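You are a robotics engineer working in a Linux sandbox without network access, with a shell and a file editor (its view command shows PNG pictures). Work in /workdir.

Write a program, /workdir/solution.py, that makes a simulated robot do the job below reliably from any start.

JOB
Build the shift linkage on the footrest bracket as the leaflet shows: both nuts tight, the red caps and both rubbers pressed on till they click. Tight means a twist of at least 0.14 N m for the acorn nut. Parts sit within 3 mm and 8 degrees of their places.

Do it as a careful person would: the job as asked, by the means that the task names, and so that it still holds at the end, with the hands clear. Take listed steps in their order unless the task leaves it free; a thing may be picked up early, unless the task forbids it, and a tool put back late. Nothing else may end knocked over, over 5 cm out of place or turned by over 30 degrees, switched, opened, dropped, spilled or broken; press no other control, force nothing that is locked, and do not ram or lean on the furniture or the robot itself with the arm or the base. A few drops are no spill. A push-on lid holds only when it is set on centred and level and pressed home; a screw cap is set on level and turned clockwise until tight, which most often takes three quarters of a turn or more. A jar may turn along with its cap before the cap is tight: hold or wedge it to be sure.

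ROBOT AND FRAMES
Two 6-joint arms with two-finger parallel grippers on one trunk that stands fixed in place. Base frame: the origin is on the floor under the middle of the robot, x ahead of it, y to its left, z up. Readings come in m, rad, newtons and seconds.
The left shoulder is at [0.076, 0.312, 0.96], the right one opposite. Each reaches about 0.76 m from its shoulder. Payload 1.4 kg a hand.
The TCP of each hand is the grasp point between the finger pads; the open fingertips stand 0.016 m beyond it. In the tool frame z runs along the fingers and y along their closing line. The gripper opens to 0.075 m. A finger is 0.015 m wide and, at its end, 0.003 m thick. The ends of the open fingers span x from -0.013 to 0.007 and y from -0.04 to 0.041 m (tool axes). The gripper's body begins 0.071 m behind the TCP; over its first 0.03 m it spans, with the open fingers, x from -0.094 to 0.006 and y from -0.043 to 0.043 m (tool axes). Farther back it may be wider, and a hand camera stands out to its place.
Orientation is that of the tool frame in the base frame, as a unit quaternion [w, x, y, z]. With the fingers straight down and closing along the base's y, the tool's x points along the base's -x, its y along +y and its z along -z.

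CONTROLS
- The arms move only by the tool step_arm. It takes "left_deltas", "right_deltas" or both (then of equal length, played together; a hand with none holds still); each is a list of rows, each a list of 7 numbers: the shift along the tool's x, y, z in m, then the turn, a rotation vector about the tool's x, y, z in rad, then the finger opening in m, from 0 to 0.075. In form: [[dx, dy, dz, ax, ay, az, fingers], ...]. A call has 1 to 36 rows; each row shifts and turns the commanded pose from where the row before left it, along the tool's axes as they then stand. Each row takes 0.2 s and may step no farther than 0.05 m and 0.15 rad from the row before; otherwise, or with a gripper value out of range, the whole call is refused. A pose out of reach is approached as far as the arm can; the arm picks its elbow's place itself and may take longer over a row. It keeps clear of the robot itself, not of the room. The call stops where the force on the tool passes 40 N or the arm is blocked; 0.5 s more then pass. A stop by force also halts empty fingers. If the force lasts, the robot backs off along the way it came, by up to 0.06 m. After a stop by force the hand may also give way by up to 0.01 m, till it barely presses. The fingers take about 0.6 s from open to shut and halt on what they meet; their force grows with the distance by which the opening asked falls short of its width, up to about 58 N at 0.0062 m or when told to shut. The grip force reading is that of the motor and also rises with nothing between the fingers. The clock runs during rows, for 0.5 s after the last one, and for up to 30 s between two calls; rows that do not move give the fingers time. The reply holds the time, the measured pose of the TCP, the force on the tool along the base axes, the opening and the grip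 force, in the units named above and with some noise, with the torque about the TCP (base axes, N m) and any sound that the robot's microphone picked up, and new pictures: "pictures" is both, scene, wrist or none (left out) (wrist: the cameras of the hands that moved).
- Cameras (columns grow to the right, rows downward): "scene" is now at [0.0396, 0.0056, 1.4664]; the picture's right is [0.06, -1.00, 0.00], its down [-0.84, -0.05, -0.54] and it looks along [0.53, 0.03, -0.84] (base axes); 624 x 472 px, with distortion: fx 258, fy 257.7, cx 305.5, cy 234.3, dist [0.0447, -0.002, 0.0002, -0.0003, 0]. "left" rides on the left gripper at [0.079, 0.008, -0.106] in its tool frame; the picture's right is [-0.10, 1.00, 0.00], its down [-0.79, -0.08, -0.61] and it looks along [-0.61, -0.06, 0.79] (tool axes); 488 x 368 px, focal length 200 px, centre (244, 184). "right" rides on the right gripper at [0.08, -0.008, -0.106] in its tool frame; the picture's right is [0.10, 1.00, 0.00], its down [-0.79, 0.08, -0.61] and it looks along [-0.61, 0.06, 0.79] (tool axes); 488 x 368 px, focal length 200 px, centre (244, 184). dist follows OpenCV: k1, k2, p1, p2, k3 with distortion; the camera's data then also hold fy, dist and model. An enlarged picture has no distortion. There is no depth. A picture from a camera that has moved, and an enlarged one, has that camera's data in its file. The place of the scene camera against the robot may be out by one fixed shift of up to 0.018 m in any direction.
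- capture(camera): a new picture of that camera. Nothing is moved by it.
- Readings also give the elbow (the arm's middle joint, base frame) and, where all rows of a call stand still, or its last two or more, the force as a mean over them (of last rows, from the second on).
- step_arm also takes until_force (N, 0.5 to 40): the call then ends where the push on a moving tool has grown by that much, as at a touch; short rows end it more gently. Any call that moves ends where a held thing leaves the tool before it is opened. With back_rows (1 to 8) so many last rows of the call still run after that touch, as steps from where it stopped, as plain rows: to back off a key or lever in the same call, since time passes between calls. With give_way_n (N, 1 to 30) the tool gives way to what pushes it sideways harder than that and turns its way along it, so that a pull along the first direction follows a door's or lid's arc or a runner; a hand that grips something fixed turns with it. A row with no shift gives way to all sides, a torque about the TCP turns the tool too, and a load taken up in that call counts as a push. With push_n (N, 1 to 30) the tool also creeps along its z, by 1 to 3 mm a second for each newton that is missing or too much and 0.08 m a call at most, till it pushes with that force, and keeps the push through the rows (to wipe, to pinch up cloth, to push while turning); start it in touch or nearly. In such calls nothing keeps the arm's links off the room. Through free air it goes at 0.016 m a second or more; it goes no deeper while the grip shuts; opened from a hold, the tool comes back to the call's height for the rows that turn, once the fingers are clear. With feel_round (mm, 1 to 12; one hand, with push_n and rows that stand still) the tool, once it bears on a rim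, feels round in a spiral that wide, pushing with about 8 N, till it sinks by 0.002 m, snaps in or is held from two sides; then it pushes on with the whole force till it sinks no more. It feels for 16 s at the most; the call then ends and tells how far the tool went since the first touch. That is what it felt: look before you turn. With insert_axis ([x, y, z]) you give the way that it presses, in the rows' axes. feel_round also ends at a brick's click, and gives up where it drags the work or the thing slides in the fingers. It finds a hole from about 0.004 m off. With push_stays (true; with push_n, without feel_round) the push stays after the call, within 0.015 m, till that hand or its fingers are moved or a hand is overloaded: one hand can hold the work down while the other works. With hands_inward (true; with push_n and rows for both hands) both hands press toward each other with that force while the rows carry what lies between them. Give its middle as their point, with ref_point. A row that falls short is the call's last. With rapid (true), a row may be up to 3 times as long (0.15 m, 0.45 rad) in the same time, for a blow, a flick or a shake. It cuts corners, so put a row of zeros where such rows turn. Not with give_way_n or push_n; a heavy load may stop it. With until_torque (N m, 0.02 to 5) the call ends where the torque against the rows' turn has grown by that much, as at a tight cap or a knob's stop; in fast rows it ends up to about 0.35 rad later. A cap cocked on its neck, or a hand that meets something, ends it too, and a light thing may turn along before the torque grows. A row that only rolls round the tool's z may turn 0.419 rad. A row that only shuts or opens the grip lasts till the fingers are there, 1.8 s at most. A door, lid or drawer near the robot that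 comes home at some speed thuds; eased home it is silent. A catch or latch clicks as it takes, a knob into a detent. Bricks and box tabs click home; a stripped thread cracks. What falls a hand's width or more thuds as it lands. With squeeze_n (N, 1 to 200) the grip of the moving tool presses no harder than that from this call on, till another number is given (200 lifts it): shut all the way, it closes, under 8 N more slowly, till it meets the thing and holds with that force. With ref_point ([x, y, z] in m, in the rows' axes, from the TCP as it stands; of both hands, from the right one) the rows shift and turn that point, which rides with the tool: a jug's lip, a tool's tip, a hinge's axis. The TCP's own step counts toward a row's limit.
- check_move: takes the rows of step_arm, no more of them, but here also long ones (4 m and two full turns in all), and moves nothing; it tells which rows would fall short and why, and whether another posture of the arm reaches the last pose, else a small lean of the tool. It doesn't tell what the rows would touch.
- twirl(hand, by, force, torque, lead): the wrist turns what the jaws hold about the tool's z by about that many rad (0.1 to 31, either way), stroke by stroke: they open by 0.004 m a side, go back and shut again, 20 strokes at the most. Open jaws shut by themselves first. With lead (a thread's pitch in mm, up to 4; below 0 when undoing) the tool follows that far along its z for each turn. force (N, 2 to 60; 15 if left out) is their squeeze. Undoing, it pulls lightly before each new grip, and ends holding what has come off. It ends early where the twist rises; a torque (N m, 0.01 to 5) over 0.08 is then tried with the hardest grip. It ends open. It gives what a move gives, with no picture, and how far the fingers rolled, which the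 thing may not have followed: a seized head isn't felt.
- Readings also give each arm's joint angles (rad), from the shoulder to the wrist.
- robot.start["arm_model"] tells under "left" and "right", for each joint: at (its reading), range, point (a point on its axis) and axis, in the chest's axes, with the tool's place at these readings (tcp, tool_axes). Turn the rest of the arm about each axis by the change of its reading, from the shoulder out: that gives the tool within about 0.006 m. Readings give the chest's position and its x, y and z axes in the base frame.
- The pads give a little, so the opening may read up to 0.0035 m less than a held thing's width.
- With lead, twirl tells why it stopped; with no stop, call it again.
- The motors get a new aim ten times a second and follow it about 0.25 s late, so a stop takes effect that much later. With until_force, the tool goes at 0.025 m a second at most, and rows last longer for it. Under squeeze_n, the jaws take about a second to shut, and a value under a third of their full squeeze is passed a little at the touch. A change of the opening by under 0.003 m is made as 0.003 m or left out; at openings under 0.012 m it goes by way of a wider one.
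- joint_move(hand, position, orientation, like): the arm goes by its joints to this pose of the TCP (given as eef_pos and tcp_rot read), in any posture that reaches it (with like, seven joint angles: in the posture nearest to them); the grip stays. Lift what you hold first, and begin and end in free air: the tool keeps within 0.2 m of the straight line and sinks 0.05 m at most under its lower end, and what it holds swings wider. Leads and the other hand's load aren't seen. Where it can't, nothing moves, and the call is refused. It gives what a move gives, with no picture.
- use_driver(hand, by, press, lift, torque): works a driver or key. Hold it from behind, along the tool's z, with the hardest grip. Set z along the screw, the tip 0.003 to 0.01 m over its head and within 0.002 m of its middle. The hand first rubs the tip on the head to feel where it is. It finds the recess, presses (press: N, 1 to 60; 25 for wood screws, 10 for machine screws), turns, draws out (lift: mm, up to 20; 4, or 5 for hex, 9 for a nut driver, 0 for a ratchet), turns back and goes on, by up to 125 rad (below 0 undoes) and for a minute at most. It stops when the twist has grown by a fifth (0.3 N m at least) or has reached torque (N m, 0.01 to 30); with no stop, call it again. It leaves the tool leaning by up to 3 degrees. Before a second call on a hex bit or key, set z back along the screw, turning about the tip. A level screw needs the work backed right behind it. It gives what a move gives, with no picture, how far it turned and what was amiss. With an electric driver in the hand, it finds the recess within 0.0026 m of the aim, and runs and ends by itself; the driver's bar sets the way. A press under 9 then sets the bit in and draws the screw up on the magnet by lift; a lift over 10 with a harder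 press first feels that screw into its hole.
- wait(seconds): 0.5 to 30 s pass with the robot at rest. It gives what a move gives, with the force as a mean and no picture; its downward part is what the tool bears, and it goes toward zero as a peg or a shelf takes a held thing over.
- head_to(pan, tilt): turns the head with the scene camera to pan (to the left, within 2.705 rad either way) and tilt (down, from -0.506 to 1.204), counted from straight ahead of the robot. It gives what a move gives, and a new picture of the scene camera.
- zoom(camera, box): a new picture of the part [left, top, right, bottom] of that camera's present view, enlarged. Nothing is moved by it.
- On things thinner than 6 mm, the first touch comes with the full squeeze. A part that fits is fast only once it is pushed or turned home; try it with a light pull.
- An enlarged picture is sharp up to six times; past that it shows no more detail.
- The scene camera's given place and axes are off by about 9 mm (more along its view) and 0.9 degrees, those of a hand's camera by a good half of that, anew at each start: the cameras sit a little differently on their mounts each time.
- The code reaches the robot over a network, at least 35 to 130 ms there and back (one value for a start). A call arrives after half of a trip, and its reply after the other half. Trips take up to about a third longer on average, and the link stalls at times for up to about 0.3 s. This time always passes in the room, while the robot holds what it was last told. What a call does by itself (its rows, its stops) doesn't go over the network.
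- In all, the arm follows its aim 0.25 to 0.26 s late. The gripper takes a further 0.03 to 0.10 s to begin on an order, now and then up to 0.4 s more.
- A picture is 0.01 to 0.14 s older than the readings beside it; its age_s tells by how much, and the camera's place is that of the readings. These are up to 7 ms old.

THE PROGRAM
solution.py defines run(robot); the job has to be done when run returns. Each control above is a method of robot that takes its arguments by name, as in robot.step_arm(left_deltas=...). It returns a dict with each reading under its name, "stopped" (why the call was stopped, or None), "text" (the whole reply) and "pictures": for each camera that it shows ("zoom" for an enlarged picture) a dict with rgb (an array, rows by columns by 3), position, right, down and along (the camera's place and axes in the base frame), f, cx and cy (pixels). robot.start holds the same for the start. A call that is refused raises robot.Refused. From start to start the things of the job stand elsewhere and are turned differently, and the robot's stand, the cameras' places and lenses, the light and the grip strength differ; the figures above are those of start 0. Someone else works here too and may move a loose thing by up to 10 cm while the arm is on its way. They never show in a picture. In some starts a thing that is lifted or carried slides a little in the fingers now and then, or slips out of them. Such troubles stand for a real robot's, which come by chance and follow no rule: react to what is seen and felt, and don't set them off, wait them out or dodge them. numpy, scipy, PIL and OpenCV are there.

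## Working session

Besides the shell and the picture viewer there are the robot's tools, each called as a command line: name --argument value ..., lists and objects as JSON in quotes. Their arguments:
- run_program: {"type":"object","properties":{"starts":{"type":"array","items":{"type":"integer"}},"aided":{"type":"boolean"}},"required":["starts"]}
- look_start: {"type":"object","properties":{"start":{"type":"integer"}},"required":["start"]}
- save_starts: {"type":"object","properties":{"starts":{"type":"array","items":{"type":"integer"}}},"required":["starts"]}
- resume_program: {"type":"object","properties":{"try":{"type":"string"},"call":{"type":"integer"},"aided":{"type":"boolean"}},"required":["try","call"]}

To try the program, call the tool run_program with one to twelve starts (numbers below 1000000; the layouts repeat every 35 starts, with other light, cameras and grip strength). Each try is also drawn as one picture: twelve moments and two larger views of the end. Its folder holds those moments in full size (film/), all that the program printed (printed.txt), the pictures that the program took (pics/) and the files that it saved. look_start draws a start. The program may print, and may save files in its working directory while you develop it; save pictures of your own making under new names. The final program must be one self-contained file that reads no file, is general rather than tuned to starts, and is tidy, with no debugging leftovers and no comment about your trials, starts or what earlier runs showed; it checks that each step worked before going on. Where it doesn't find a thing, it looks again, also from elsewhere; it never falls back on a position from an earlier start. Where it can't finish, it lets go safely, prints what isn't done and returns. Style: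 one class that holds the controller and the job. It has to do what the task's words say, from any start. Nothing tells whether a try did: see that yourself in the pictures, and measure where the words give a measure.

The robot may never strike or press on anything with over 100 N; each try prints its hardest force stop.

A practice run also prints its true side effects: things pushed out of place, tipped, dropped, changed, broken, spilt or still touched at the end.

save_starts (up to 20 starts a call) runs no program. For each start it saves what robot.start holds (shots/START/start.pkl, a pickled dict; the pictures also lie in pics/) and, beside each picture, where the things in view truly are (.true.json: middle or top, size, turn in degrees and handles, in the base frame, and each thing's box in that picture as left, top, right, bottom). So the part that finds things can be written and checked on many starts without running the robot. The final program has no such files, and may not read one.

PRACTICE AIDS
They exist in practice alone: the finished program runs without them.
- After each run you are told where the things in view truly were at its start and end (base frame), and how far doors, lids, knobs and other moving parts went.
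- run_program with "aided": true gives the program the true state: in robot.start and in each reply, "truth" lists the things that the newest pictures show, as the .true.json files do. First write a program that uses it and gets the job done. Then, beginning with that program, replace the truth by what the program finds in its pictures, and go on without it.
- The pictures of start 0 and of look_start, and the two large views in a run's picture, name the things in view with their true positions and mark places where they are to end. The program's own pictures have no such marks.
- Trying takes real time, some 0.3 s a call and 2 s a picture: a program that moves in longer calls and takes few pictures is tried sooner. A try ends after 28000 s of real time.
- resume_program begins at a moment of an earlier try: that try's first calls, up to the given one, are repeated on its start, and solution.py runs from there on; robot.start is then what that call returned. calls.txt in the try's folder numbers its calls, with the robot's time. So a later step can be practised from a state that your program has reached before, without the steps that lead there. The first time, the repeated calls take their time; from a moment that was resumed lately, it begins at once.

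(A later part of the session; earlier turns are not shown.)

```bash
cd /workdir && cat src/d_*.py; sed -n 290,299p src/i_*.py
```

```text
# ---------------------------------------------------------------- matching shapes to pictures

def make_view(picture):
    axes = np.transpose([picture[name] for name in ("right", "down", "along")])
    rgb = np.asarray(picture["rgb"])
    return Record(rgb=rgb, f=picture["f"], centre=np.array([picture["cx"], picture["cy"]]) - 0.5,
                  size=np.array(rgb.shape[1::-1]), maps={},
                  pose=pose(np.array(picture["position"]) * 1000, Rotation.from_matrix(axes).as_matrix()),
                  tones=cv2.GaussianBlur(np.sqrt(rgb.astype(np.float32) + 8) * 16, (0, 0), 0.8))


def project(view, points):
    return points[..., :2] / np.maximum(points[..., 2:], 1e-3) * view.f + view.centre


def in_frame(view, pixels, margin=3):
    return ((pixels > margin) & (pixels < view.size - 1 - margin)).all(-1)


def moved(screens, T):
    return [(shape, T @ place, slack) for shape, place, slack in screens]


def outline(view, shape, T, screens=(), spacing=4):
    """Visible edge points of a shape at T (camera frame): indices, pixels and normals."""
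    eye = inv(T)[:3, 3]
    front, front2 = (((eye - shape.points) * n).sum(1) > 0 for n in shape.normals)
    index = np.flatnonzero(np.where(shape.smooth, front != front2, front | front2))
    points = apply(T, shape.points[index])
    pixels = project(view, points)
    normals = unit(project(view, points + 0.1 * shape.along[index] @ T[:3, :3].T) - pixels)[:, ::-1] * [1, -1]
    cells = np.c_[pixels // spacing, np.arctan2(*normals.T) % np.pi // 0.8] @ [1e6, 1e2, 1]
    keep = np.flatnonzero(in_frame(view, pixels) & (points[:, 2] > 10))
    keep = keep[~hidden(shape, eye, shape.points[index[keep]])]
    keep = keep[np.unique(cells[keep], return_index=True)[1]]
    for screen, place, slack in screens:
        back = inv(place)
        keep = keep[~hidden(screen, back[:3, 3], apply(back, points[keep]), slack)]
    return index[keep], pixels[keep], normals[keep]


def find_edges(view, pixels, normals, reach):
    """Distance along each normal to the likeliest edge, and that edge's weight."""
    steps = np.arange(-reach - 1, reach + 1.01, 0.5)
    profile = 0
    for side in (-1.5, 0, 1.5):
        spots = (pixels + side * normals[:, ::-1] * [1, -1])[:, None] + steps[:, None] * normals[:, None]
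        profile = profile + cv2.remap(view.tones, spots.astype(np.float32), None, cv2.INTER_LINEAR,
                                      borderMode=cv2.BORDER_REPLICATE)
    slope = np.linalg.norm(profile[:, 2:] - profile[:, :-2], axis=2) / 3
    a, b, c, steps = slope[:, :-2], slope[:, 1:-1], slope[:, 2:], steps[2:-2]
    merit = np.where((b >= a) & (b > c), np.sqrt(b) * np.exp(-0.5 * (steps / (0.6 * reach)) ** 2), 0)
    best = np.arange(len(pixels)), merit.argmax(1)
    weight = np.where(merit[best] > 0, np.clip((b[best] - 2.5) / 10, 0, 1), 0)
    shift = steps[best[1]] + 0.25 * (a - c)[best] / np.minimum((a - 2 * b + c)[best], -1e-6)
    return np.where(weight > 0, shift, 0), weight


def edge_maps(view, shrink):
    """How strongly each pixel shows an edge, for twelve directions."""
    if shrink not in view.maps:
        tones = cv2.resize(view.tones, None, fx=1 / shrink, fy=1 / shrink, interpolation=cv2.INTER_AREA)
        gx, gy = (cv2.Sobel(tones, cv2.CV_32F, k, 1 - k, scale=1 / 8) for k in (1, 0))
        xx, xy, yy = (gx * gx).sum(2), (gx * gy).sum(2), (gy * gy).sum(2)
        power = xx + yy + 1e-6
        strength = np.sqrt(power) / (np.sqrt(power) + 5)
        maps = []
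        for angle in np.arange(12) * np.pi / 6:
            response = strength * np.maximum(0, ((xx - yy) * np.cos(angle) + 2 * xy * np.sin(angle)) / power) ** 2
            maps.append(cv2.GaussianBlur(response, (0, 0), 1.1) - cv2.GaussianBlur(response, (0, 0), 7))
        view.maps[shrink] = np.array(maps, np.float32)
    return view.maps[shrink]


def best_shift(view, pixels, normals, reach, shrink=1):
    """The shift in pixels, up to reach, that lays an outline best on the picture, and its merit."""
    maps, r = edge_maps(view, shrink), int(reach / shrink)
    bins = np.round(np.arctan2(normals[:, 1], normals[:, 0]) / np.pi * 12).astype(int) % 12
    total = np.zeros((2 * r + 1, 2 * r + 1), np.float32)
    for (x, y), k in zip((np.round((pixels + 0.5) / shrink - 0.5).astype(int) - r).tolist(), bins):
        patch = maps[k, max(y, 0):max(y + 2 * r + 1, 0), max(x, 0):max(x + 2 * r + 1, 0)]
        top, left = max(-y, 0), max(-x, 0)
        total[top:top + patch.shape[0], left:left + patch.shape[1]] += patch
    row, column = np.unravel_index(total.argmax(), total.shape)
    return np.array([column - r, row - r]) * shrink, float(total[row, column])


def spread(shift, tilt):
    """A pose's covariance from its deviations along and about x, y and z."""
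    return np.diag(np.r_[np.broadcast_to(shift, 3), np.broadcast_to(tilt, 3)] ** 2 + 1e-10)


def target(shape, T, doubt=None, riding=False):
    """A shape to match; it rides with the camera's carrier or stands in the work frame."""
    return Record(shape=shape, pose=T, prior=T, doubt=doubt, riding=riding, score=0.0, count=0)


def match(views, carrier, doubt, mount, targets, screens=(), reaches=(6, 4, 3, 2, 2), start=None):
    """Fits the pose of a camera's carrier, and of the targets in doubt, to the pictures' edges.

    Screens ride with the carrier and only cover things. Returns the carrier's pose and the
    information that the pictures hold about it; targets get their pose and score.
    """
    T = carrier if start is None else start
    loose = [t for t in targets if t.doubt is not None]
    slots = {id(t): slice(6 * k + 6, 6 * k + 12) for k, t in enumerate(loose)}
    priors = np.zeros((6 * len(loose) + 6,) * 2)
    for k, covariance in enumerate([doubt] + [t.doubt for t in loose]):
        priors[6 * k:6 * k + 6, 6 * k:6 * k + 6] = np.linalg.inv(covariance)

    def seen_from(t):
        return inv(mount if t.riding else T @ mount)

    for reach in reaches:
        found = []
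        for t in targets:
            others = moved(screens, inv(mount)) + [(o.shape, seen_from(o) @ o.pose, 0.15) for o in targets if o is not t]
            for view in views:
                index, pixels, normals = outline(view, t.shape, seen_from(t) @ t.pose, others)
                if len(index):
                    shift, weight = find_edges(view, pixels, normals, reach)
                    found.append((t, view, index, pixels + shift[:, None] * normals, normals, weight))
        for _ in range(3):
            H = priors.copy()
            b = priors @ np.concatenate([gap(T, carrier)] + [gap(t.pose, t.prior) for t in loose])
            for t in targets:
                t.score = t.count = 0
            for t, view, index, edges, normals, weight in found:
                V, points = seen_from(t), apply(t.pose, t.shape.points[index])
                P = apply(V, points)
                miss = ((edges - project(view, P)) * normals).sum(1)
                scale = view.f / P[:, 2]
                slope = np.c_[normals, -(normals * P[:, :2]).sum(1) / P[:, 2]] * scale[:, None] @ V[:3, :3]
                J = np.zeros((len(index), len(b)))
                if not t.riding:
                    J[:, :6] = -np.c_[slope, np.cross(points - T[:3, 3], slope)]
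                if t.doubt is not None:
                    J[:, slots[id(t)]] = np.c_[slope, np.cross(points - t.pose[:3, 3], slope)]
                trust = weight / (1 + (miss / (0.3 * reach)) ** 2) ** 2 / (0.4 + 0.04 * scale ** 2)
                H += J.T @ (J * trust[:, None])
                b += J.T @ (trust * miss)
                t.score += (weight * (abs(miss) < 0.8 + 0.1 * scale)).sum()
                t.count += len(index)
            step = np.linalg.solve(H, b)
            T = nudged(T, step[:6])
            for t in loose:
                t.pose = nudged(t.pose, step[slots[id(t)]])
    for t in targets:
        t.score /= max(t.count, 1)
    return T, np.linalg.inv(np.linalg.inv(H)[:6, :6]) - priors[:6, :6]


        if lost:
            T, information = match(views, true_pose(arm), doubt, arm.mount, targets, screens, (3, 2, 2), T)
        if station.score > 0.3:
            note_sighting(arm, T, information)
        for thing, found in zip(things, targets[1:]):
            thing.score = found.score
            if found.score > 0.3 and found.doubt is not None:
                thing.pose = found.pose
                if thing is part:
                    thing.pose = true_pose(arm) @ inv(T) @ found.pose
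```

```bash
cd /workdir && cat src/e_*.py
```

```text
def sweep(view, shape, guesses, reach, screens=(), shrink=1, keep=4):
    """The best of several guesses (camera frame), each slid across the picture by up to reach pixels."""
    found = []
    for T in guesses:
        index, pixels, normals = outline(view, shape, T, screens, 3 + 2 * shrink)
        if len(index) > 10:
            shift, merit = best_shift(view, pixels, normals, reach, shrink)
            middle = apply(T, shape.points[index]).mean(0)
            shifted = middle + np.r_[shift, 0] * middle[2] / view.f
            found.append((merit / len(index) ** 0.5, pose(R=rot(np.cross(unit(middle), unit(shifted)))) @ T))
    return [T for _, T in sorted(found, key=lambda item: -item[0])[:keep]]


def likely_poses(T, doubt, count):
    draws = np.random.default_rng(0).normal(size=(count // 2, 6)) @ np.linalg.cholesky(doubt).T
    return nudged(T, np.vstack([np.zeros(6), draws, -draws]))


def find_carrier(views, carrier, doubt, mount, targets, screens, guesses, reach, shrink=1):
    """Like match, from a rough start: the first target, the station, is swept for in the first view."""
    best = (-1, carrier)
    swept = sweep(views[0], targets[0].shape, guesses, reach, moved(screens, inv(mount)), shrink)
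    for T in [inv(carrier @ mount), *swept]:
        T, _ = match(views[:1], carrier, doubt, mount, targets[:1], screens, (7, 5, 3, 2), inv(mount @ T))
        best = max(best, (targets[0].score, T), key=lambda item: item[0])
    return match(views, carrier, doubt, mount, targets, screens, (5, 3, 2, 2), best[1])


def find_tool(view, T, doubt, mount, targets, screens):
    """The tool's pose from one wide view; the more it is in doubt, the more guesses are tried."""
    blur = np.sqrt(np.trace(doubt[:3, :3]) + 150 ** 2 * np.trace(doubt[3:, 3:]))
    if blur < 2:
        return match([view], T, doubt, mount, targets, screens, (6, 4, 3))[0]
    guesses = inv(likely_poses(T, 2 * doubt, int(min(5 * blur, 50))) @ mount)
    return find_carrier([view], T, 4 * doubt, mount, targets, screens, guesses, min(4 + 3 * blur, 35))[0]


def refit(views, carrier, mount, lost, targets, screens, doubt):
    """Looks for one of the targets afresh, from many guesses; the carrier's pose is taken as known."""
    screens = screens + [(t.shape, t.pose if t.riding else inv(carrier) @ t.pose, 0.15)
                         for t in targets if t is not lost]
    tries = [target(lost.shape, lost.pose, doubt, lost.riding) for _ in range(21)]
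    for attempt, guess in zip(tries, likely_poses(lost.pose, doubt, 20)):
        attempt.pose = guess
        match(views, carrier, spread(0, 0), mount, [attempt], screens, (6, 4, 2))
    best = max(tries, key=lambda t: t.score * t.count / (t.count + 40) * (1.1 if t is tries[0] else 1))
    lost.pose = lost.prior = best.pose


def slide_doubt(part):
    """How a held part may have moved in the fingers; one that is held by its hub may also have spun."""
    spin = 0.08 * np.r_[0, 0, 0, part.pose[:3, 2]] * (KINDS[part.kind].symmetry == 1)
    return SLIDE_DOUBT + np.outer(spin, spin)


def hinge_doubt(part):
    """How the held rod may have tipped between the pads when an eye bears on something."""
    tip = 0.08 * np.r_[np.cross(EY, part.pose[:3, 3] - 10 * EZ), EY]
    return spread(0.1, 0.001) + np.outer(tip, tip)


def along_sight(part, fitted, eye, down):
    """A held part's fitted pose, slid along the line of sight toward where it was gripped.

    Its size in a picture tells its distance poorly, and if it has slid in the fingers, then downward.
    """
    middle = part.shape.points.mean(0)
    spot = apply(fitted, middle)
    ray = spot - eye
    by_grip = ray @ np.linalg.inv(0.5 ** 2 * np.eye(3) + 2 ** 2 * np.outer(down, down))
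    by_size = part.shape.points.var(0).sum() / 0.12 ** 2
    return pose(ray * (by_grip @ (apply(part.grip, middle) - spot)) / (by_grip @ ray + by_size)) @ fitted


def find_mount(view, opening, nominal):
    """A hand camera's pose on its tool, from its view of the fingers at a known opening."""
    fingers = target(make_shape(finger_solids(1, opening) + finger_solids(-1, opening)), EYE)
    guesses = [inv(nominal @ pose([0, 0, depth])) for depth in (-8, -4, 0, 4, 8)]
    return find_carrier([view], nominal, spread(4, 0.006), EYE, [fingers], (), guesses, 0.11 * view.f)[0]


def plan_view(views, camera, area, scale=1.0):
    """The pictures of one camera joined into one that looks straight down on an area."""
    eye = camera[:3, 3]
    flat = pose(eye, np.diag([1.0, -1, -1]))
    size = (np.array([area[1] - area[0], area[3] - area[2]]) * scale).astype(int)
    view = Record(f=scale * eye[2], centre=np.array([eye[0] - area[0], area[3] - eye[1]]) * scale, size=size,
                  pose=flat, maps={}, tones=np.zeros((size[1], size[0], 3), np.float32))
    grid = np.dstack([*np.meshgrid(np.arange(size[0]), np.arange(size[1])), np.zeros(size[::-1])])
    rays = (grid - np.r_[view.centre, -view.f]) @ (inv(camera) @ flat)[:3, :3].T
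    for source in views:
        pixels = project(source, rays).astype(np.float32)
        inside = in_frame(source, pixels) | (source is views[0])
        view.tones[inside] = cv2.remap(source.tones, pixels, None, cv2.INTER_LINEAR,
                                       borderMode=cv2.BORDER_REPLICATE)[inside]
    return view


def silhouette(view, shape, T):
    mask = np.zeros(view.size[::-1], np.uint8)
    for s in shape.solids:
        cv2.fillConvexPoly(mask, cv2.convexHull(project(view, apply(T, s.corners)).round().astype(np.int32)), 1)
    return mask


def grown(image, radius):
    return cv2.dilate(image, cv2.getStructuringElement(cv2.MORPH_ELLIPSE, (2 * radius + 1,) * 2))


def rest_doubt(part, camera):
    """The doubt about a loose part. On the level, a grazing view leaves its height freer; a fallen one
    is known least along the line of sight on which it was found.
    """
    if part.way.fallen:
        return spread(1.5, 0.1) + np.pad(np.outer(part.sight, part.sight) * 5 ** 2, (0, 3))
    slope = max(unit(camera[:3, 3] - part.pose[:3, 3])[2], 0.2)
    return spread((4, 4, 0.3 / slope), (0.001, 0.001, 0.1 if part.way.turned else 0.001))


def middle_of(part):
    return apply(part.pose, part.shape.points.mean(0))


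def sweep_part(view, camera, part, screens, reach, yaws=(-0.2, -0.1, 0, 0.1, 0.2)):
    """Poses of a loose part, moved and turned about the upright to where the view shows it best."""
    middle, eye, found = middle_of(part), camera[:3, 3], []
    guesses = pose(middle) @ turn(EZ, np.array(yaws if part.way.turned else [0])) @ pose(-middle) @ part.pose
    pixels = reach * view.f / np.linalg.norm(middle - eye)
    for T in sweep(view, part.shape, inv(camera) @ guesses, pixels, screens, keep=2 + len(yaws) // 10):
        motion = camera @ T @ inv(part.pose)
        ray = apply(motion, middle) - eye
        weighted = np.linalg.solve(rest_doubt(part, camera)[:3, :3], ray)
        spot = eye + ray * (weighted @ (middle - eye)) / (weighted @ ray)
        found.append(pose(spot) @ turn(EZ, heading(motion) * part.way.turned) @ pose(-middle) @ part.pose)
    return found


def fits_of(part, guesses, views, camera, screens=(), reaches=(6, 4, 3, 2)):
    tries = [target(part.shape, guess, rest_doubt(part, camera)) for guess in guesses]
    for attempt in tries:
        match(views, camera, spread(0, 0), EYE, [attempt], screens, reaches)
    return tries


def best_of(fits):
    return max(fits, key=lambda fit: fit.score)


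def follow_part(view, camera, part, screens):
    """A loose part's fit in a hand's view; of fits that look alike, the one nearest to where it was surveyed."""
    def merit(fit):
        step = gap(part.surveyed, fit.pose)
        return fit.score - 0.012 * np.linalg.norm(step[:3]) - 0.4 * np.linalg.norm(step[3:])

    guesses = [part.surveyed, *sweep_part(view, camera, part, screens, 5 if part.score else 18)]
    return max(fits_of(part, guesses, [view], camera, screens, (4, 3, 2)), key=merit)


def log_colours(plan):
    """The plan view's log colours, counted from the grey of the bracket's plate."""
    logs = np.log(np.maximum(plan.tones ** 2 / 256 - 5, 1))
    spots = project(plan, apply(inv(plan.pose), np.linspace([-45, -120, 13], [-45, 120, 13], 60))).astype(int)
    return logs - np.median(logs[spots[:, 1], spots[:, 0]], axis=0)


def ramp(values, zero, one):
    return np.clip((values - zero) / (one - zero), 0, 1).astype(np.float32)


def tint_maps(plan):
    """How much each spot looks like a cap, the bushing, a nut, or anything but the blue tray and green mat."""
    red, green, blue = cv2.split(log_colours(plan))
    glitter = cv2.GaussianBlur(abs(green - cv2.GaussianBlur(green, (0, 0), 2.5)), (0, 0), 1.5)
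    strange = ramp(np.maximum(green, blue) - red, 0.2, 0.06)
    return {"cap": ramp(red - green, 0.4, 0.7), "bushing": ramp(green - blue, 0.25, 0.55),
            "nut": ramp(glitter, 0.03, 0.15) * grown(cv2.blur(strange, (3, 3)), 5), "any": strange}


def bulky(mask):
    """Those regions of a mask that are wider than any part."""
    return cv2.morphologyEx(mask.astype(np.uint8), cv2.MORPH_OPEN, cv2.getStructuringElement(cv2.MORPH_ELLIPSE, (57, 57)))


def clutter_map(scene):
    """Heights of what stands round the tray: the leaflet leans back, and other things are low."""
    x, y = np.meshgrid(*(np.arange(size) + corner for size, corner in zip(MAP_SIZE, MAP_CORNER)))
    ground = np.dstack([x, y, np.full(x.shape, MAT_LEVEL)])
    pixels = project(scene.plan, apply(inv(scene.plan.pose), ground)).astype(np.float32)
    strange, yellow = (cv2.remap(cv2.blur(scene.tints[name], (5, 5)), pixels, None, cv2.INTER_NEAREST,
                                 borderMode=cv2.BORDER_REPLICATE) > 0.4 for name in ("any", "bushing"))
    strange &= x > TRAY[1]
    depth = np.maximum.accumulate(bulky(strange & ~yellow) | (x > 200) & (abs(y) > 500), axis=1).cumsum(1)
    heights = np.where(depth > 0, np.minimum(10 + 1.8 * depth, 270), MAT_LEVEL)
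    return np.maximum(heights, np.where(bulky(strange) | (abs(y) > 432) & (x > -170), 50, MAT_LEVEL)).astype(np.int16)


def stencil(plan, shape, T):
    """Weights that take the mean inside a shape less the mean round it, and their corner in the plan view."""
    mask = silhouette(plan, shape, inv(plan.pose) @ T)
    x, y, width, height = cv2.boundingRect(mask)
    mask = np.pad(mask[y:y + height, x:x + width], 6)
    ring = grown(mask, 6) - grown(mask, 1)
    return (mask / max(mask.sum(), 1) - ring / max(ring.sum(), 1)).astype(np.float32), np.array([x, y]) - 6


def best_fit(plan, tint, shape, T, reach):
    """The greatest contrast of a shape in a tint map when it is shifted by up to reach, and its pose there."""
    weights, corner = stencil(plan, shape, T)
    size = np.array(weights.shape[::-1]) + 2 * reach
    patch = cv2.warpAffine(tint, np.c_[np.eye(2), reach - corner], tuple(map(int, size)), flags=cv2.INTER_NEAREST)
    _, contrast, _, best = cv2.minMaxLoc(cv2.matchTemplate(patch, weights, cv2.TM_CCORR))
    scale = (plan.pose[2, 3] - apply(T, shape.points.mean(0))[2]) / plan.f
    return contrast, pose([*(np.array(best) - reach) * [scale, -scale], 0]) @ T


def candidates(plan, tint, kind, ways, count):
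    """Parts at the likeliest few places on the tray and the mat."""
    shape, found = KINDS[kind].shape, []
    for way in ways:
        radius = np.linalg.norm(apply(way.pose, shape.points)[:, :2], axis=1).max()
        span = np.pi if way.lying else 2 * np.pi / (1 if way.fallen else KINDS[kind].symmetry)
        for x, y, yaw in product((-65, 155), (-330, -110, 110, 330), np.arange(0, span, min(6 / radius, 0.35))):
            found.append((*best_fit(plan, tint, shape, pose([x, y, -1]) @ turn(EZ, yaw) @ way.pose, 112), way))
    parts = []
    for contrast, T, way in sorted(found, key=lambda item: -item[0]):
        spot = apply(T, shape.points.mean(0))
        near = sum(np.linalg.norm(middle_of(part) - spot) < 25 for part in parts)
        if len(parts) < count and near < count / 3 and contrast > 0.2:
            T = raised(T, ground_level(*spot[:2]) + 1)
            parts.append(make_part(kind, best_fit(plan, tint, shape, T, 8)[1], way))
    return parts


def end_for_end(part):
    """The pose of a part that is turned round about the upright through its middle."""
    middle = apply(part.pose, (part.shape.points.min(0) + part.shape.points.max(0)) / 2)
    return pose(middle) @ turn(EZ, np.pi) @ pose(-middle) @ part.pose


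def end_tones(view, T, radii):
    """Tones on rings round the origin of a part at T; None if that end of it is not seen."""
    pixels = project(view, apply(T, [np.c_[circle(radius), np.zeros(32)] for radius in radii])).astype(np.float32)
    if unit(inv(T)[:3, 3])[2] > -0.28 or not in_frame(view, pixels).all():
        return None
    return cv2.remap(view.tones, pixels, None, cv2.INTER_LINEAR).mean(2)


def hollowness(view, shape, T):
    """Above zero if the end at a rubber's origin is shaded like a hole, below if it is even."""
    bore = np.linalg.norm(shape.points[:, :2], axis=1).min()
    tones = end_tones(view, T, bore * np.array([0.3, 0.5, 0.7, 0.85]))
    return 0 if tones is None else np.clip((tones.std() - 5.7) / 15, -0.15, 0.15)


def openness(view, T):
    """Above zero if the end at a cap's origin is darker in the middle, as its open end is, and below if not."""
    tones = end_tones(view, T, [1, 2, 4.8, 5.8])
    return 0 if tones is None else np.clip(0.85 - tones[:2].mean() / tones[2:].mean(), -0.15, 0.15)


def right_way_round(part, view, camera, screens=()):
    """Fits a lying part both ways round and keeps the likelier; earlier views count through its trust."""
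    fits = [best_of(fits_of(part, T @ pose(np.outer([-4, -2, 0, 2, 4], EZ)), [view], camera, screens))
            for T in (part.pose, end_for_end(part))]
    kept, turned = (fit.score + hollowness(view, part.shape, inv(camera) @ fit.pose) for fit in fits)
    trust = part.trust / 2 + kept - turned
    best = fits[0] if trust >= 0 else fits[1]
    part.pose, part.trust = best.pose, abs(trust)
    return best


def overview(views, camera):
    """What one camera shows of the bench: a wide view first, then close ones."""
    plan = plan_view(views, camera, PLAN_AREA)
    return Record(close=views[1:], camera=camera, plan=plan, tints=tint_maps(plan))


def nearest_view(scene, part):
    spot = apply(inv(scene.camera), middle_of(part))
    return min(scene.close, key=lambda view: np.linalg.norm(project(view, spot) - view.size / 2))


def rate(part, scene, tint, ground=None):
    """Fits a loose part to the close views, and to the ground if that is given; its merit counts edges and tint."""
    view = nearest_view(scene, part)
    part.sight = unit(scene.camera[:3, 3] - middle_of(part))
    if ground is not None:
        part.pose = grounded(part, ground)
    if part.way.lying:
        best = right_way_round(part, view, scene.camera)
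    else:
        options = {"yaws": np.r_[-0.1, 0.1, np.arange(0, 6.2, 0.17)]} if part.way.fallen else {}
        guesses = [part.pose, *sweep_part(view, scene.camera, part, (), 9, **options)]
        best = best_of(fits_of(part, guesses, scene.close, scene.camera))
    part.pose = best.pose
    if ground is not None:
        part.pose = grounded(part, ground)
    part.merit = best.score + best_fit(scene.plan, tint, part.shape, part.pose, 2)[0]
    if part.way.fallen:
        askew = np.ptp(part.shape.points, axis=0).max() * min(np.arccos(part.pose[2, 2]), 1)
        strayed = abs(np.arccos(part.pose[2, 2]) - np.arccos(part.way.pose[2, 2])) > 0.45
        part.merit -= 1 if strayed or askew < 7 else 0.05
    if part.kind == "cap" and ground is not None:
        T = inv(scene.camera) @ part.pose
        part.merit += openness(view, T) - openness(view, T @ pose(13 * EZ) @ turn(EX, np.pi))


def find_heading(scene, part, count, built):
    """Finds how far a part has swung on its stud, starting from so many turns of heading."""
    back = inv(scene.camera)
    screens = moved([(FIXTURES, EYE, 0.15)] + [(p.shape, p.pose, 0.15) for p in built if p is not part], back)
    swept = sweep(nearest_view(scene, part), part.shape, back @ part.pose @ turns(count), 2, screens, keep=3)
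    fits = [target(part.shape, part.pose @ turn(EZ, heading(inv(back @ part.pose) @ T)), SWIVEL_DOUBT) for T in swept]
    for fit in fits:
        match(scene.close, scene.camera, spread(0, 0), EYE, [fit], screens, (4, 3, 2))
    if fits and best_of(fits).score > 0.4:
        part.pose = best_of(fits).pose


def terrain(parts):
    """Heights of the fixtures and of some parts, a little narrowed."""
    things = [(FIXTURES, EYE)] + [(part.shape, part.pose) for part in parts]
    return cv2.erode(height_maps(things, np.full(MAP_SIZE[::-1], MAT_LEVEL, np.int16))[0], np.ones((9, 9)))[None]


def grounded(part, ground):
    """A part's pose, slid along its line of sight to the lowest place at which it is clear of the ground."""
    poses = pose(np.outer(np.arange(-30, 90, 0.5), part.sight)) @ part.pose
    return poses[np.argmax(overhead(ground, apply(poses, part.shape.points[::2]), 0).min(1) > -0.2)]


def novelty(scene, first):
    """How much each spot has changed since the first scene, other than by a part being taken from there."""
    difference = np.log(scene.plan.tones / first.plan.tones)
    shading = cv2.medianBlur(np.clip(128 + 200 * difference, 0, 255).astype(np.uint8), 61)
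    difference -= (shading.astype(np.float32) - 128) / 200
    bared = grown(first.tints["any"], 2) * (1 - scene.tints["any"]) * (1 - cover(scene, FIXTURES, EYE))
    return ramp(np.linalg.norm(cv2.blur(difference, (3, 3)), axis=2), 0.08, 0.4) * (1 - bared)


def cover(scene, shape, T):
    return grown(silhouette(scene.plan, shape, inv(scene.plan.pose) @ T), 3)


def free_tint(scene, kind, parts, new):
    """The tint map for a kind of part, without the known parts, the leaflet and the fixtures, but with what is new."""
    taken = grown(bulky(scene.tints["any"] > 0.5), 3) | cover(scene, FIXTURES, EYE)
    taken[:28] = taken[-28:] = 1
    tint = np.where(taken, new, 1) * scene.tints.get(kind, np.maximum(scene.tints["any"], new))
    for part in parts:
        tint *= 1 - cover(scene, part.shape, part.pose)
    return tint.astype(np.float32)
```

```bash
cd /workdir && cat dev/lk.py | head -30; cat dev/hooks.py; grep -n "cap" runs/050_start12/log.txt | head -30
```

```text
# lk.py RUN a b : compact trace: one line per look with the moves before it
import sys,re,glob
run,a,b=sys.argv[1],int(sys.argv[2]),int(sys.argv[3]);mv=[];F=at=''
def c(s):return s.replace('-0.0','0').replace('0.0','0') if 0 else ' '.join('0' if abs(float(x))<.05 else x for x in s.split())
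for l in open(sorted(glob.glob(f'/workdir/runs/{run}*/log.txt'))[0]):
    m=re.match(r' *(\d+) +(.*)',l)
    if not m or not a<=int(m[1])<=b or 'CHECKP' in l:continue
    n,l=m[1],m[2]
    if m:=re.match(r'step . \d+ cmd \[(.*?)\] at \[(.*?)\] F \[(.*?)\] T \[.*?\] w (\S+)(.*)',l):
        mv.append(f'{float(m[1].split()[2]):.0f}'+(m[5].strip() and ' '+m[5].strip()[:70]));F=' '.join(f'{float(x):.0f}' for x in m[3].split())+' w'+m[4];at=m[2]
    elif l.startswith('look'):
        o=f"{n} dz {','.join(mv)} F {F} sc{l[8:12]}";mv=[]
        if m:=re.search(r'held (\S+) slid \[(.*?)\] at \[(.*?)\] tilt \[(.*?)\] yaw (\S+)( TRUE .*)?',l):o+=f" h{m[1]} [{c(m[3])}] t[{c(m[4])}] y{m[5]}"+(f" sl[{c(m[2])}]" if 's' in sys.argv[4:] else '')+(m[6] or '').replace('.0','').replace('TRUE','T')
        else:o+=f' tcp[{at}]'+re.sub(r'.*?\]','',l,count=1)
        print(o)
    else:print(n,l[:170])
import pickle,json,time,traceback,base64,zlib,copy as _copy
np.set_printoptions(suppress=True,precision=2,linewidth=220)
U=np.array([1,1,1,DEG,DEG,DEG])
def fmt(v):return '['+' '.join(f'{x:.1f}' for x in np.ravel(v))+']'
LAST=[];_match=match
def match(views,carrier,doubt,mount,targets,screens=(),*a,**k):
    r=_match(views,carrier,doubt,mount,targets,screens,*a,**k)
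    if targets[0].shape is STATION:LAST[:]=views,targets,r[0],screens
    return r
class Dev(Fitter):
    n=0;tag='';S=None;first=None
    def __init__(s,robot,state=None):
        s.looks=[];s.lines=[];s.things={};s.checks={};s.heads=[]
        if state is None:Fitter.__init__(s,robot)
        else:
            s.__dict__.update(pickle.loads(zlib.decompress(base64.b64decode(state))));s.robot=robot;s.clicks=0
            for p in [*s.loose,*s.built.values(),*[a.held for a in s.arms if a.held]]:
                p.shape=KINDS[p.kind].shape;p.astray=None;p.trust=getattr(p,'trust',0.);p.doubt=getattr(p,'doubt',{'lever':LOOSE_LEVER_DOUBT,'arm':SWIVEL_DOUBT}.get(p.kind))
                for k,v in vars(make_part(p.kind,p.pose)).items():vars(p).setdefault(k,v)
                if p.way is not None and not getattr(p.way,'fallen',0):p.way=min(KINDS[p.kind].ways,key=lambda w:abs(w.pose-p.way.pose).sum())
            vars(s).setdefault('troubled',set());vars(s).setdefault('missed',[]);vars(s).setdefault('swings',0);s.first_scene=overview([unpack(v) for v in s.first['views']],s.first['head'])
            s.take_in(robot.start);s.update_maps()
    def note(s,*a):s.lines.append(f'{s.n:4d} '+' '.join(map(str,a)))
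    def say(s,*a):s.note(*a);print(s.n,*a)
    def checkpoint(s,name):
        d={k:v for k,v in s.__dict__.items() if k not in('robot','looks','lines','checks','maps','seen','heads','call','truth','survey','first_scene','find')}
        d['readings']={k:v for k,v in s.readings.items() if k not in('pictures','text','arm_model','truth')}
        big=[s.first,s.clutter,s.things,*[x for K in KINDS.values() for x in(K.shape,*K.ways)],*[a.chain for a in s.arms]]
        s.checks[str(name)]=(s.n,_copy.deepcopy(d,{id(b):b for b in big}))
        if isinstance(name,str):s.note('CHECKPOINT',name)
    def call(s,name,**kw):
        s.n+=1;r=Fitter.call(s,name,**kw)
        if name not in('zoom','capture'):
            h=kw.get('hand') or('left' if 'left_deltas' in kw else 'right');rows=np.array(kw.get(h+'_deltas',[[0]*7]));a=s.arms[h=='right']
            extra=[l for l in r['text'].split('\n') if not l.startswith(('time_s','left_','right_','chest','head pan','left joints','right joints','truth'))]
            s.note(name[:4],h[0],len(rows),'cmd',fmt(true_pose(a)[:3,:3]@rows[:,:3].sum(0)*1000),'at',fmt(true_pose(a)[:3,3]),'F',fmt(s.reading(a,'ft_force')),'T',s.reading(a,'torque'),'w',f"{s.reading(a,'width')*1000:.1f}/{s.reading(a,'grip_force'):.0f}",{k:v for k,v in kw.items() if 'deltas' not in k} or '',str(r['stopped'] or '')[:200],' '.join(extra)[:300])
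        if r.get('truth'):
            s.truth=r['truth']
        return r
    def head_views(s):
        s.things={};call=s.call
        def spy(name,**kw):
            r=call(name,**kw)
            for t in r.get('truth') or []:s.things[t['name'],round(t['centre'][0],3),round(t['centre'][1],3)]=t
            return r
        s.call=spy
        try:V=Fitter.head_views(s)
        finally:del s.call
        if s.S is None and s.things:s.S=station_of({'truth':list(s.things.values())})
        s.heads.append(dict(n=s.n,views=[pack(v) for v in V],head=s.head,S=s.S,things=list(s.things.values()),built={k:(p.kind,p.pose) for k,p in s.built.items()}))
        if s.clutter is None:s.first=s.heads[-1]
        return V
    def look(s,arm,part=None,close=True):
        T0=true_pose(arm);sc=Fitter.look(s,arm,part,close);V,tg,T,scr=LAST
        names=['station']+[p.kind for p in [*s.built.values(),*filter(None,[arm.held,part])]]
        s.looks.append(dict(n=s.n,hand=arm.hand,views=[pack(v) for v in V],T=T,mount=arm.mount,width=1000*s.reading(arm,'width'),targets=[(k,t.pose,t.riding,t.score) for k,t in zip(names,tg)],loose=bool(part)))
        o=f'    look sc {sc:.2f}/{tg[0].count} d {fmt(gap(T0,T)/U)} aim {aim_depth(arm):.1f}'
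        if s.built:o+=' built '+' '.join(f'{p.score:.2f}' for p in s.built.values())
        if 'lever' in s.built:o+=f" lv {heading(s.built['lever'].pose)/DEG:.1f}"+(f"/{heading(s.built['shift arm'].pose)/DEG:.1f}" if 'shift arm' in s.built else '')
        if part:o+=f' {part.kind} {part.score:.2f} at {fmt(part.pose[:3,3])} {heading(part.pose)/DEG:.1f}'
        if arm.held:P=true_pose(arm)@arm.held.pose;o+=f' held {arm.held.score:.2f} slid {fmt(gap(arm.held.grip,arm.held.pose)/U)} at {fmt(P[:3,3])} tilt {fmt(P[:2,2]/DEG)} yaw {heading(P)/DEG:.1f}'
        s.note(o+s.truly(arm));s.checkpoint(s.n);return sc
    def truly(s,arm):
        if not arm.held or s.S is None:return ''
        P=(true_pose(arm)@arm.held.pose)[:3,3];c=[t for t in getattr(s,'truth',[]) if NAMES.get(t['name'])==arm.held.kind]
        if not c:return ''
        t=min(c,key=lambda t:np.linalg.norm(np.array(t['centre'])*1000-s.S-P))
        return f" TRUE {fmt(np.array(t['centre'])*1000-s.S)} t{t['tilt']} y{t['yaw']+90}"
    def pick(s,part,plan):
        s.note('PICK',part.kind,plan.arm.hand,'cost',round(plan.cost,2),'relay' if plan.way else 'direct','from',fmt(part.pose[:3,3]),'z',fmt(plan.pick[:3,2]*10),'x',fmt(plan.pick[:3,0]*10),'place z',fmt(plan.place[:3,2]*10),'x',fmt(plan.place[:3,0]*10),'open',plan.opening)
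        return Fitter.pick(s,part,plan)
    def place(s,step,plan):
        s.note('PLACE',step.name);Fitter.place(s,step,plan);b=s.built[step.name];s.note('BUILT',step.name,f'{b.score:.2f}',fmt(gap(s.seat(step),b.pose)/U),b.fast)
    def press_home(s,step):
        s.checkpoint('press '+step.name);s.note('PRESS',step.name);Fitter.press_home(s,step)
    def tap_on(s,arm,seat,height,enter,free):
        def spy(force):
            r=enter(force);s.note('TAP',force,r,fmt(arm.held.landing-height*EZ));return r
        return Fitter.tap_on(s,arm,seat,height,spy,free)
    def carry_out(s,step):
        if step.name in s.built and s.built[step.name].fast:return
        s.checkpoint(step.name);s.note('STEP',step.name,f'cpu {time.process_time():.0f} sim {s.readings["time_s"]:.0f}');Fitter.carry_out(s,step);s.finish()
    def prepare(s):
        if s.head is None:Fitter.prepare(s)
    def survey(s):
        s.checkpoint(f'survey{s.n}');Fitter.survey(s);o=[]
        T=truth_parts(list(s.things.values()),s.S) if s.things and s.S is not None else []
        for p in s.loose:
            m=p.shape.points.mean(0);e=min([np.linalg.norm(apply(t.pose,m)-apply(p.pose,m)) for t in T if t.kind==p.kind],default=0)
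            o.append(f'{p.kind[:3]} {p.merit:.2f}'+(f' t{p.trust:.2f}' if p.way.lying else f' F{np.arccos(p.pose[2,2])/DEG:.0f}' if p.way.fallen else '')+(f'({e:.0f}mm)' if e>3 else ''))
        s.note('SURVEY',*o,*[f'{k} {heading(s.built[k].pose)/DEG:.1f}' for k in('lever','shift arm') if k in s.built])
        if s.things and s.S is not None:s.note('TRUTH',*[f"{NAMES[t['name']][:3]}{fmt(np.array(t['centre'])*1000-s.S)}t{t['tilt']:.0f}"+(f"y{t['yaw']+90:.0f}" if NAMES[t['name']] in('lever','arm') else '') for t in s.things.values() if t['name'] in NAMES and (abs(t['centre'][0]*1000-s.S[0])<75 and abs(t['centre'][1]*1000-s.S[1])<140 or t['tilt']>3 and 'rubber' not in t['name'])])
    def finish(s):
        open('log.txt','w').write('\n'.join(s.lines)+'\n');pickle.dump(s.looks,open('looks.pkl','wb'));pickle.dump(s.checks,open('checks.pkl','wb'));pickle.dump(s.heads,open('heads.pkl','wb'))
def pack(v):return dict(jpg=cv2.imencode('.jpg',v.rgb,[cv2.IMWRITE_JPEG_QUALITY,96,cv2.IMWRITE_JPEG_SAMPLING_FACTOR,cv2.IMWRITE_JPEG_SAMPLING_FACTOR_444])[1],f=v.f,centre=v.centre)
def unpack(d):return make_view(dict(rgb=cv2.imdecode(d['jpg'],1),f=d['f'],cx=d['centre'][0]+.5,cy=d['centre'][1]+.5,position=[0,0,0],right=EX,down=EY,along=EZ))
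def station_of(r):
    for t in r['truth']:
        if t['name']=='washer rest':return np.array(t['centre'])*1000-[-75,255,7]
    for t in r['truth']:
        if t['name']=='shift rod':return np.array(t['centre'])*1000-[120,-10,20]
5:  20 SURVEY rod 1.03 was 1.17 cap 1.82 cap 1.68 bus 1.73 lev 1.59 peg 1.53 t0.25 arm 1.44 toe 1.63 t0.39 nut 1.54 nut 1.45
31:  53 SURVEY rod 1.02 was 1.18 cap 1.82 cap 1.67 bus 1.67 lev 1.57 peg 1.52 t0.36 arm 1.44 toe 1.63 t0.47 nut 1.55 nut 1.45
79: 117 SURVEY rod 1.03 was 1.18 cap 1.81 cap 1.67 lev 1.58 peg 1.52 t0.42 arm 1.44 toe 1.64 t0.53 nut 1.53 nut 1.45
117: 170 SURVEY rod 1.02 was 1.18 cap 1.81 cap 1.68 peg 1.52 t0.44 arm 1.43 toe 1.65 t0.57 nut 1.56 nut 1.45 lev 1.55
187: 264 SURVEY rod 0.99 was 1.18 cap 1.82 cap 1.69 peg 1.53 t0.45 arm 1.45 toe 1.65 t0.57 nut 1.51 nut 1.47 lever -0.3
243: 338 SURVEY rod 1.03 cap 1.81 cap 1.68 peg 1.53 t0.43 arm 1.46 toe 1.65 t0.58 nut 1.51 nut 1.45 lever 0.4
311: 425 SURVEY rod 1.04 cap 1.83 cap 1.69 peg 1.51 t0.45 toe 1.66 t0.58 nut 1.53 nut 1.47 lever 0.4 shift arm 0.7
471: 608 SURVEY rod 1.04 cap 1.84 cap 1.66 peg 1.53 t0.48 toe 1.63 t0.56 nut 1.43 lever -0.5 shift arm 0.8
686: 849 SURVEY rod 1.05 cap 1.81 cap 1.60 peg 1.52 t0.48 toe 1.66 t0.60 lever -0.5 shift arm 2.9
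702: 874 SURVEY rod 1.03 cap 1.82 cap 1.61 peg 1.54 t0.48 toe 1.64 t0.58 lever 4.1 shift arm 3.0
788: 983 CHECKPOINT lever's cap
789: 983 STEP lever's cap cpu 162 sim 1265
792: 992 SURVEY cap 1.84 cap 1.60 peg 1.52 t0.47 toe 1.64 t0.57 lever 3.7 shift arm 3.0
794: 992 PICK cap left cost 0.42 direct from [189.2 217.1 -4.2] z [6.2 0.0 -7.9] x [-7.9 0.0 -6.2] place z [6.1 0.4 -7.9] x [-7.9 -0.5 -6.2] open 29.9
796: 995     look sc 0.79/475 d [-0.7 0.2 -0.2 -0.1 0.2 0.1] aim 0.0 built 0.00 0.00 0.00 0.00 0.00 0.00 0.00 lv 3.7/3.0 cap 0.91 at [189.2 215.4 -4.1] 0.0
799: 999     look sc 0.77/482 d [-1.2 1.1 -0.5 0.0 0.2 0.0] aim -0.4 built 0.00 0.00 0.00 0.00 0.00 0.00 0.00 lv 3.7/3.0 cap 0.80 at [188.9 216.5 -3.8] 0.0
801:1002     look sc 0.77/467 d [1.2 -1.5 0.4 -0.0 0.0 -0.0] aim -0.1 built 0.00 0.00 0.00 0.00 0.00 0.00 0.00 lv 3.7/3.0 cap 0.76 at [188.3 215.3 -3.6] 0.0
808:1010     look sc 0.75/468 d [-2.3 0.8 -0.4 -0.0 0.0 0.1] aim -2.5 built 0.00 0.00 0.00 0.00 0.00 0.00 0.00 lv 3.7/3.0 cap 0.49 at [183.3 217.2 -4.4] 0.0
812:1015     look sc 0.74/469 d [-0.5 -1.2 -0.6 0.1 -0.1 -0.0] aim -4.3 built 0.00 0.00 0.00 0.00 0.00 0.00 0.00 lv 3.7/3.0 cap 0.58 at [185.4 217.6 -4.6] 0.0
819:1023     look sc 0.77/472 d [0.8 -2.4 0.1 -0.1 -0.0 -0.0] aim 0.8 built 0.00 0.00 0.00 0.00 0.00 0.00 0.00 lv 3.7/3.0 cap 0.68 at [185.9 214.8 -4.5] 0.0
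826:1031     look sc 0.74/474 d [-1.1 -0.3 0.0 -0.0 -0.0 0.1] aim -4.9 built 0.00 0.00 0.00 0.00 0.00 0.00 0.00 lv 3.7/3.0 cap 0.34 at [192.5 217.5 -3.8] 0.0
828:1034     look sc 0.77/475 d [-0.3 0.1 -0.1 0.0 -0.0 0.0] aim -4.6 built 0.00 0.00 0.00 0.00 0.00 0.00 0.00 lv 3.7/3.0 cap 0.32 at [185.2 220.2 -4.7] 0.0
831:1037 PLACE lever's cap
890:1118 BUILT lever's cap 0.96 [-0.0 0.1 1.7 0.0 0.0 -0.8] False
892:1119 CHECKPOINT press lever's cap
893:1119 PRESS lever's cap
923:1161 SAID lever's cap: it has not clicked
925:1162 CHECKPOINT press lever's cap
926:1162 PRESS lever's cap
958:1205 SAID lever's cap: it has not clicked
```

```bash
cd /workdir && python3 dev/lk.py 050_start12 1119 1165 | cut -c1-200; sed -n 893,925p runs/050_start12/log.txt | grep look | cut -c1-170
```

```text
1119 PRESS lever's cap
1122 dz 94,-152 F -0 1 0 w0.0/42 sc0.82 tcp[-49.7 38.0 106.2] aim 0.0 built 0.00 0.73 0.80 0.00 0.57 0.00 0.62 0.33 lv 3.4/3.0
1126 dz -21,-1 F 2 -1 -1 w0.0/42 sc0.83 tcp[-49.2 36.7 85.8] aim 0.5 built 0.00 0.70 0.80 0.00 0.64 0.00 0.59 0.25 lv 3.4/3.0
1129 dz -5 F 0 0 2 w0.0/41 sc0.81 tcp[-49.9 36.8 82.6] aim 3.0 built 0.00 0.71 0.81 0.00 0.58 0.00 0.47 0.29 lv 3.5/3.0
1132 dz -5 F 0 0 3 w0.0/42 sc0.81 tcp[-49.1 37.1 83.0] aim 7.6 built 0.00 0.73 0.78 0.00 0.62 0.00 0.52 0.29 lv 3.5/3.0
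1135 dz -9 F -0 0 6 w0.0/41 sc0.81 tcp[-49.4 35.8 82.7] aim 15.4 built 0.00 0.69 0.80 0.00 0.67 0.00 0.58 0.30 lv 3.5/3.0
1138 dz -9 F -2 1 10 w0.0/42 sc0.83 tcp[-48.9 37.0 82.0] aim 22.7 built 0.00 0.68 0.78 0.00 0.61 0.00 0.56 0.26 lv 3.4/3.0
1141 dz -9 F 1 0 13 w0.0/42 sc0.82 tcp[-48.5 37.5 82.1] aim 30.1 built 0.00 0.70 0.75 0.00 0.64 0.00 0.49 0.25 lv 3.4/3.0
1144 dz -8 F 1 -1 16 w0.0/42 sc0.82 tcp[-48.5 36.3 81.1] aim 36.8 built 0.00 0.72 0.73 0.00 0.57 0.00 0.44 0.27 lv 3.3/3.0
1147 dz -8 F 0 0 21 w0.0/42 sc0.81 tcp[-49.8 35.9 81.1] aim 43.8 built 0.00 0.71 0.81 0.00 0.59 0.00 0.54 0.12 lv 3.3/3.0
1150 dz -8 F -1 -0 24 w0.0/42 sc0.81 tcp[-49.5 37.8 80.5] aim 50.8 built 0.00 0.74 0.82 0.00 0.61 0.00 0.54 0.08 lv 3.1/3.0
1153 dz -8 F -2 1 28 w0.0/42 sc0.81 tcp[-50.1 36.7 80.0] aim 57.2 built 0.00 0.72 0.82 0.00 0.59 0.00 0.57 0.15 lv 3.3/3.0
1156 dz -8 F 0 0 30 w0.0/42 sc0.48 tcp[-51.8 37.8 77.5] aim 61.2 built 0.00 0.27 0.30 0.00 0.41 0.00 0.35 0.24 lv 3.3/3.0
1159 dz -8 F -1 -1 32 w0.0/42 sc0.53 tcp[-50.4 37.0 76.4] aim 66.7 built 0.00 0.36 0.37 0.00 0.51 0.00 0.38 0.13 lv 4.0/3.0
1161 SAID lever's cap: it has not clicked
1162 PRESS lever's cap
1165 dz 72,30,160,-154 F -0 -0 -0 w0.0/42 sc0.82 tcp[-48.4 37.0 103.2] aim 0.0 built 0.00 0.71 0.85 0.00 0.61 0.00 0.64 0.48 lv 3.4/3.0
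1122     look sc 0.82/1168 d [0.3 1.0 1.0 -0.1 0.1 0.1] aim 0.0 built 0.00 0.73 0.80 0.00 0.57 0.00 0.62 0.33 lv 3.4/3.0
1126     look sc 0.83/1114 d [-0.9 0.5 -0.7 0.1 0.1 0.1] aim 0.5 built 0.00 0.70 0.80 0.00 0.64 0.00 0.59 0.25 lv 3.4/3.0
1129     look sc 0.81/1123 d [0.7 0.0 0.9 -0.1 -0.0 -0.1] aim 3.0 built 0.00 0.71 0.81 0.00 0.58 0.00 0.47 0.29 lv 3.5/3.0
1132     look sc 0.81/1129 d [-0.0 -0.2 0.4 -0.0 -0.1 0.1] aim 7.6 built 0.00 0.73 0.78 0.00 0.62 0.00 0.52 0.29 lv 3.5/3.0
1135     look sc 0.81/1131 d [0.5 1.0 0.5 0.1 -0.1 0.0] aim 15.4 built 0.00 0.69 0.80 0.00 0.67 0.00 0.58 0.30 lv 3.5/3.0
1138     look sc 0.83/1123 d [-0.0 -0.1 1.1 0.1 -0.2 -0.1] aim 22.7 built 0.00 0.68 0.78 0.00 0.61 0.00 0.56 0.26 lv 3.4/3.0
1141     look sc 0.82/1105 d [-0.1 -0.6 0.5 0.1 -0.0 -0.2] aim 30.1 built 0.00 0.70 0.75 0.00 0.64 0.00 0.49 0.25 lv 3.4/3.0
1144     look sc 0.82/1101 d [0.3 0.7 1.0 0.0 -0.0 0.1] aim 36.8 built 0.00 0.72 0.73 0.00 0.57 0.00 0.44 0.27 lv 3.3/3.0
1147     look sc 0.81/1108 d [0.2 0.8 0.4 0.0 -0.0 0.2] aim 43.8 built 0.00 0.71 0.81 0.00 0.59 0.00 0.54 0.12 lv 3.3/3.0
1150     look sc 0.81/1102 d [-0.1 -1.0 0.9 0.0 -0.1 -0.2] aim 50.8 built 0.00 0.74 0.82 0.00 0.61 0.00 0.54 0.08 lv 3.1/3.0
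1153     look sc 0.81/1102 d [0.5 0.0 1.4 -0.0 -0.2 -0.1] aim 57.2 built 0.00 0.72 0.82 0.00 0.59 0.00 0.57 0.15 lv 3.3/3.0
1156     look sc 0.48/1099 d [2.3 -0.4 1.2 0.2 0.1 -0.1] aim 61.2 built 0.00 0.27 0.30 0.00 0.41 0.00 0.35 0.24 lv 3.3/3.0
1159     look sc 0.53/1107 d [1.2 -0.5 2.6 -0.1 -0.0 -0.0] aim 66.7 built 0.00 0.36 0.37 0.00 0.51 0.00 0.38 0.13 lv 4.0/3.0
```

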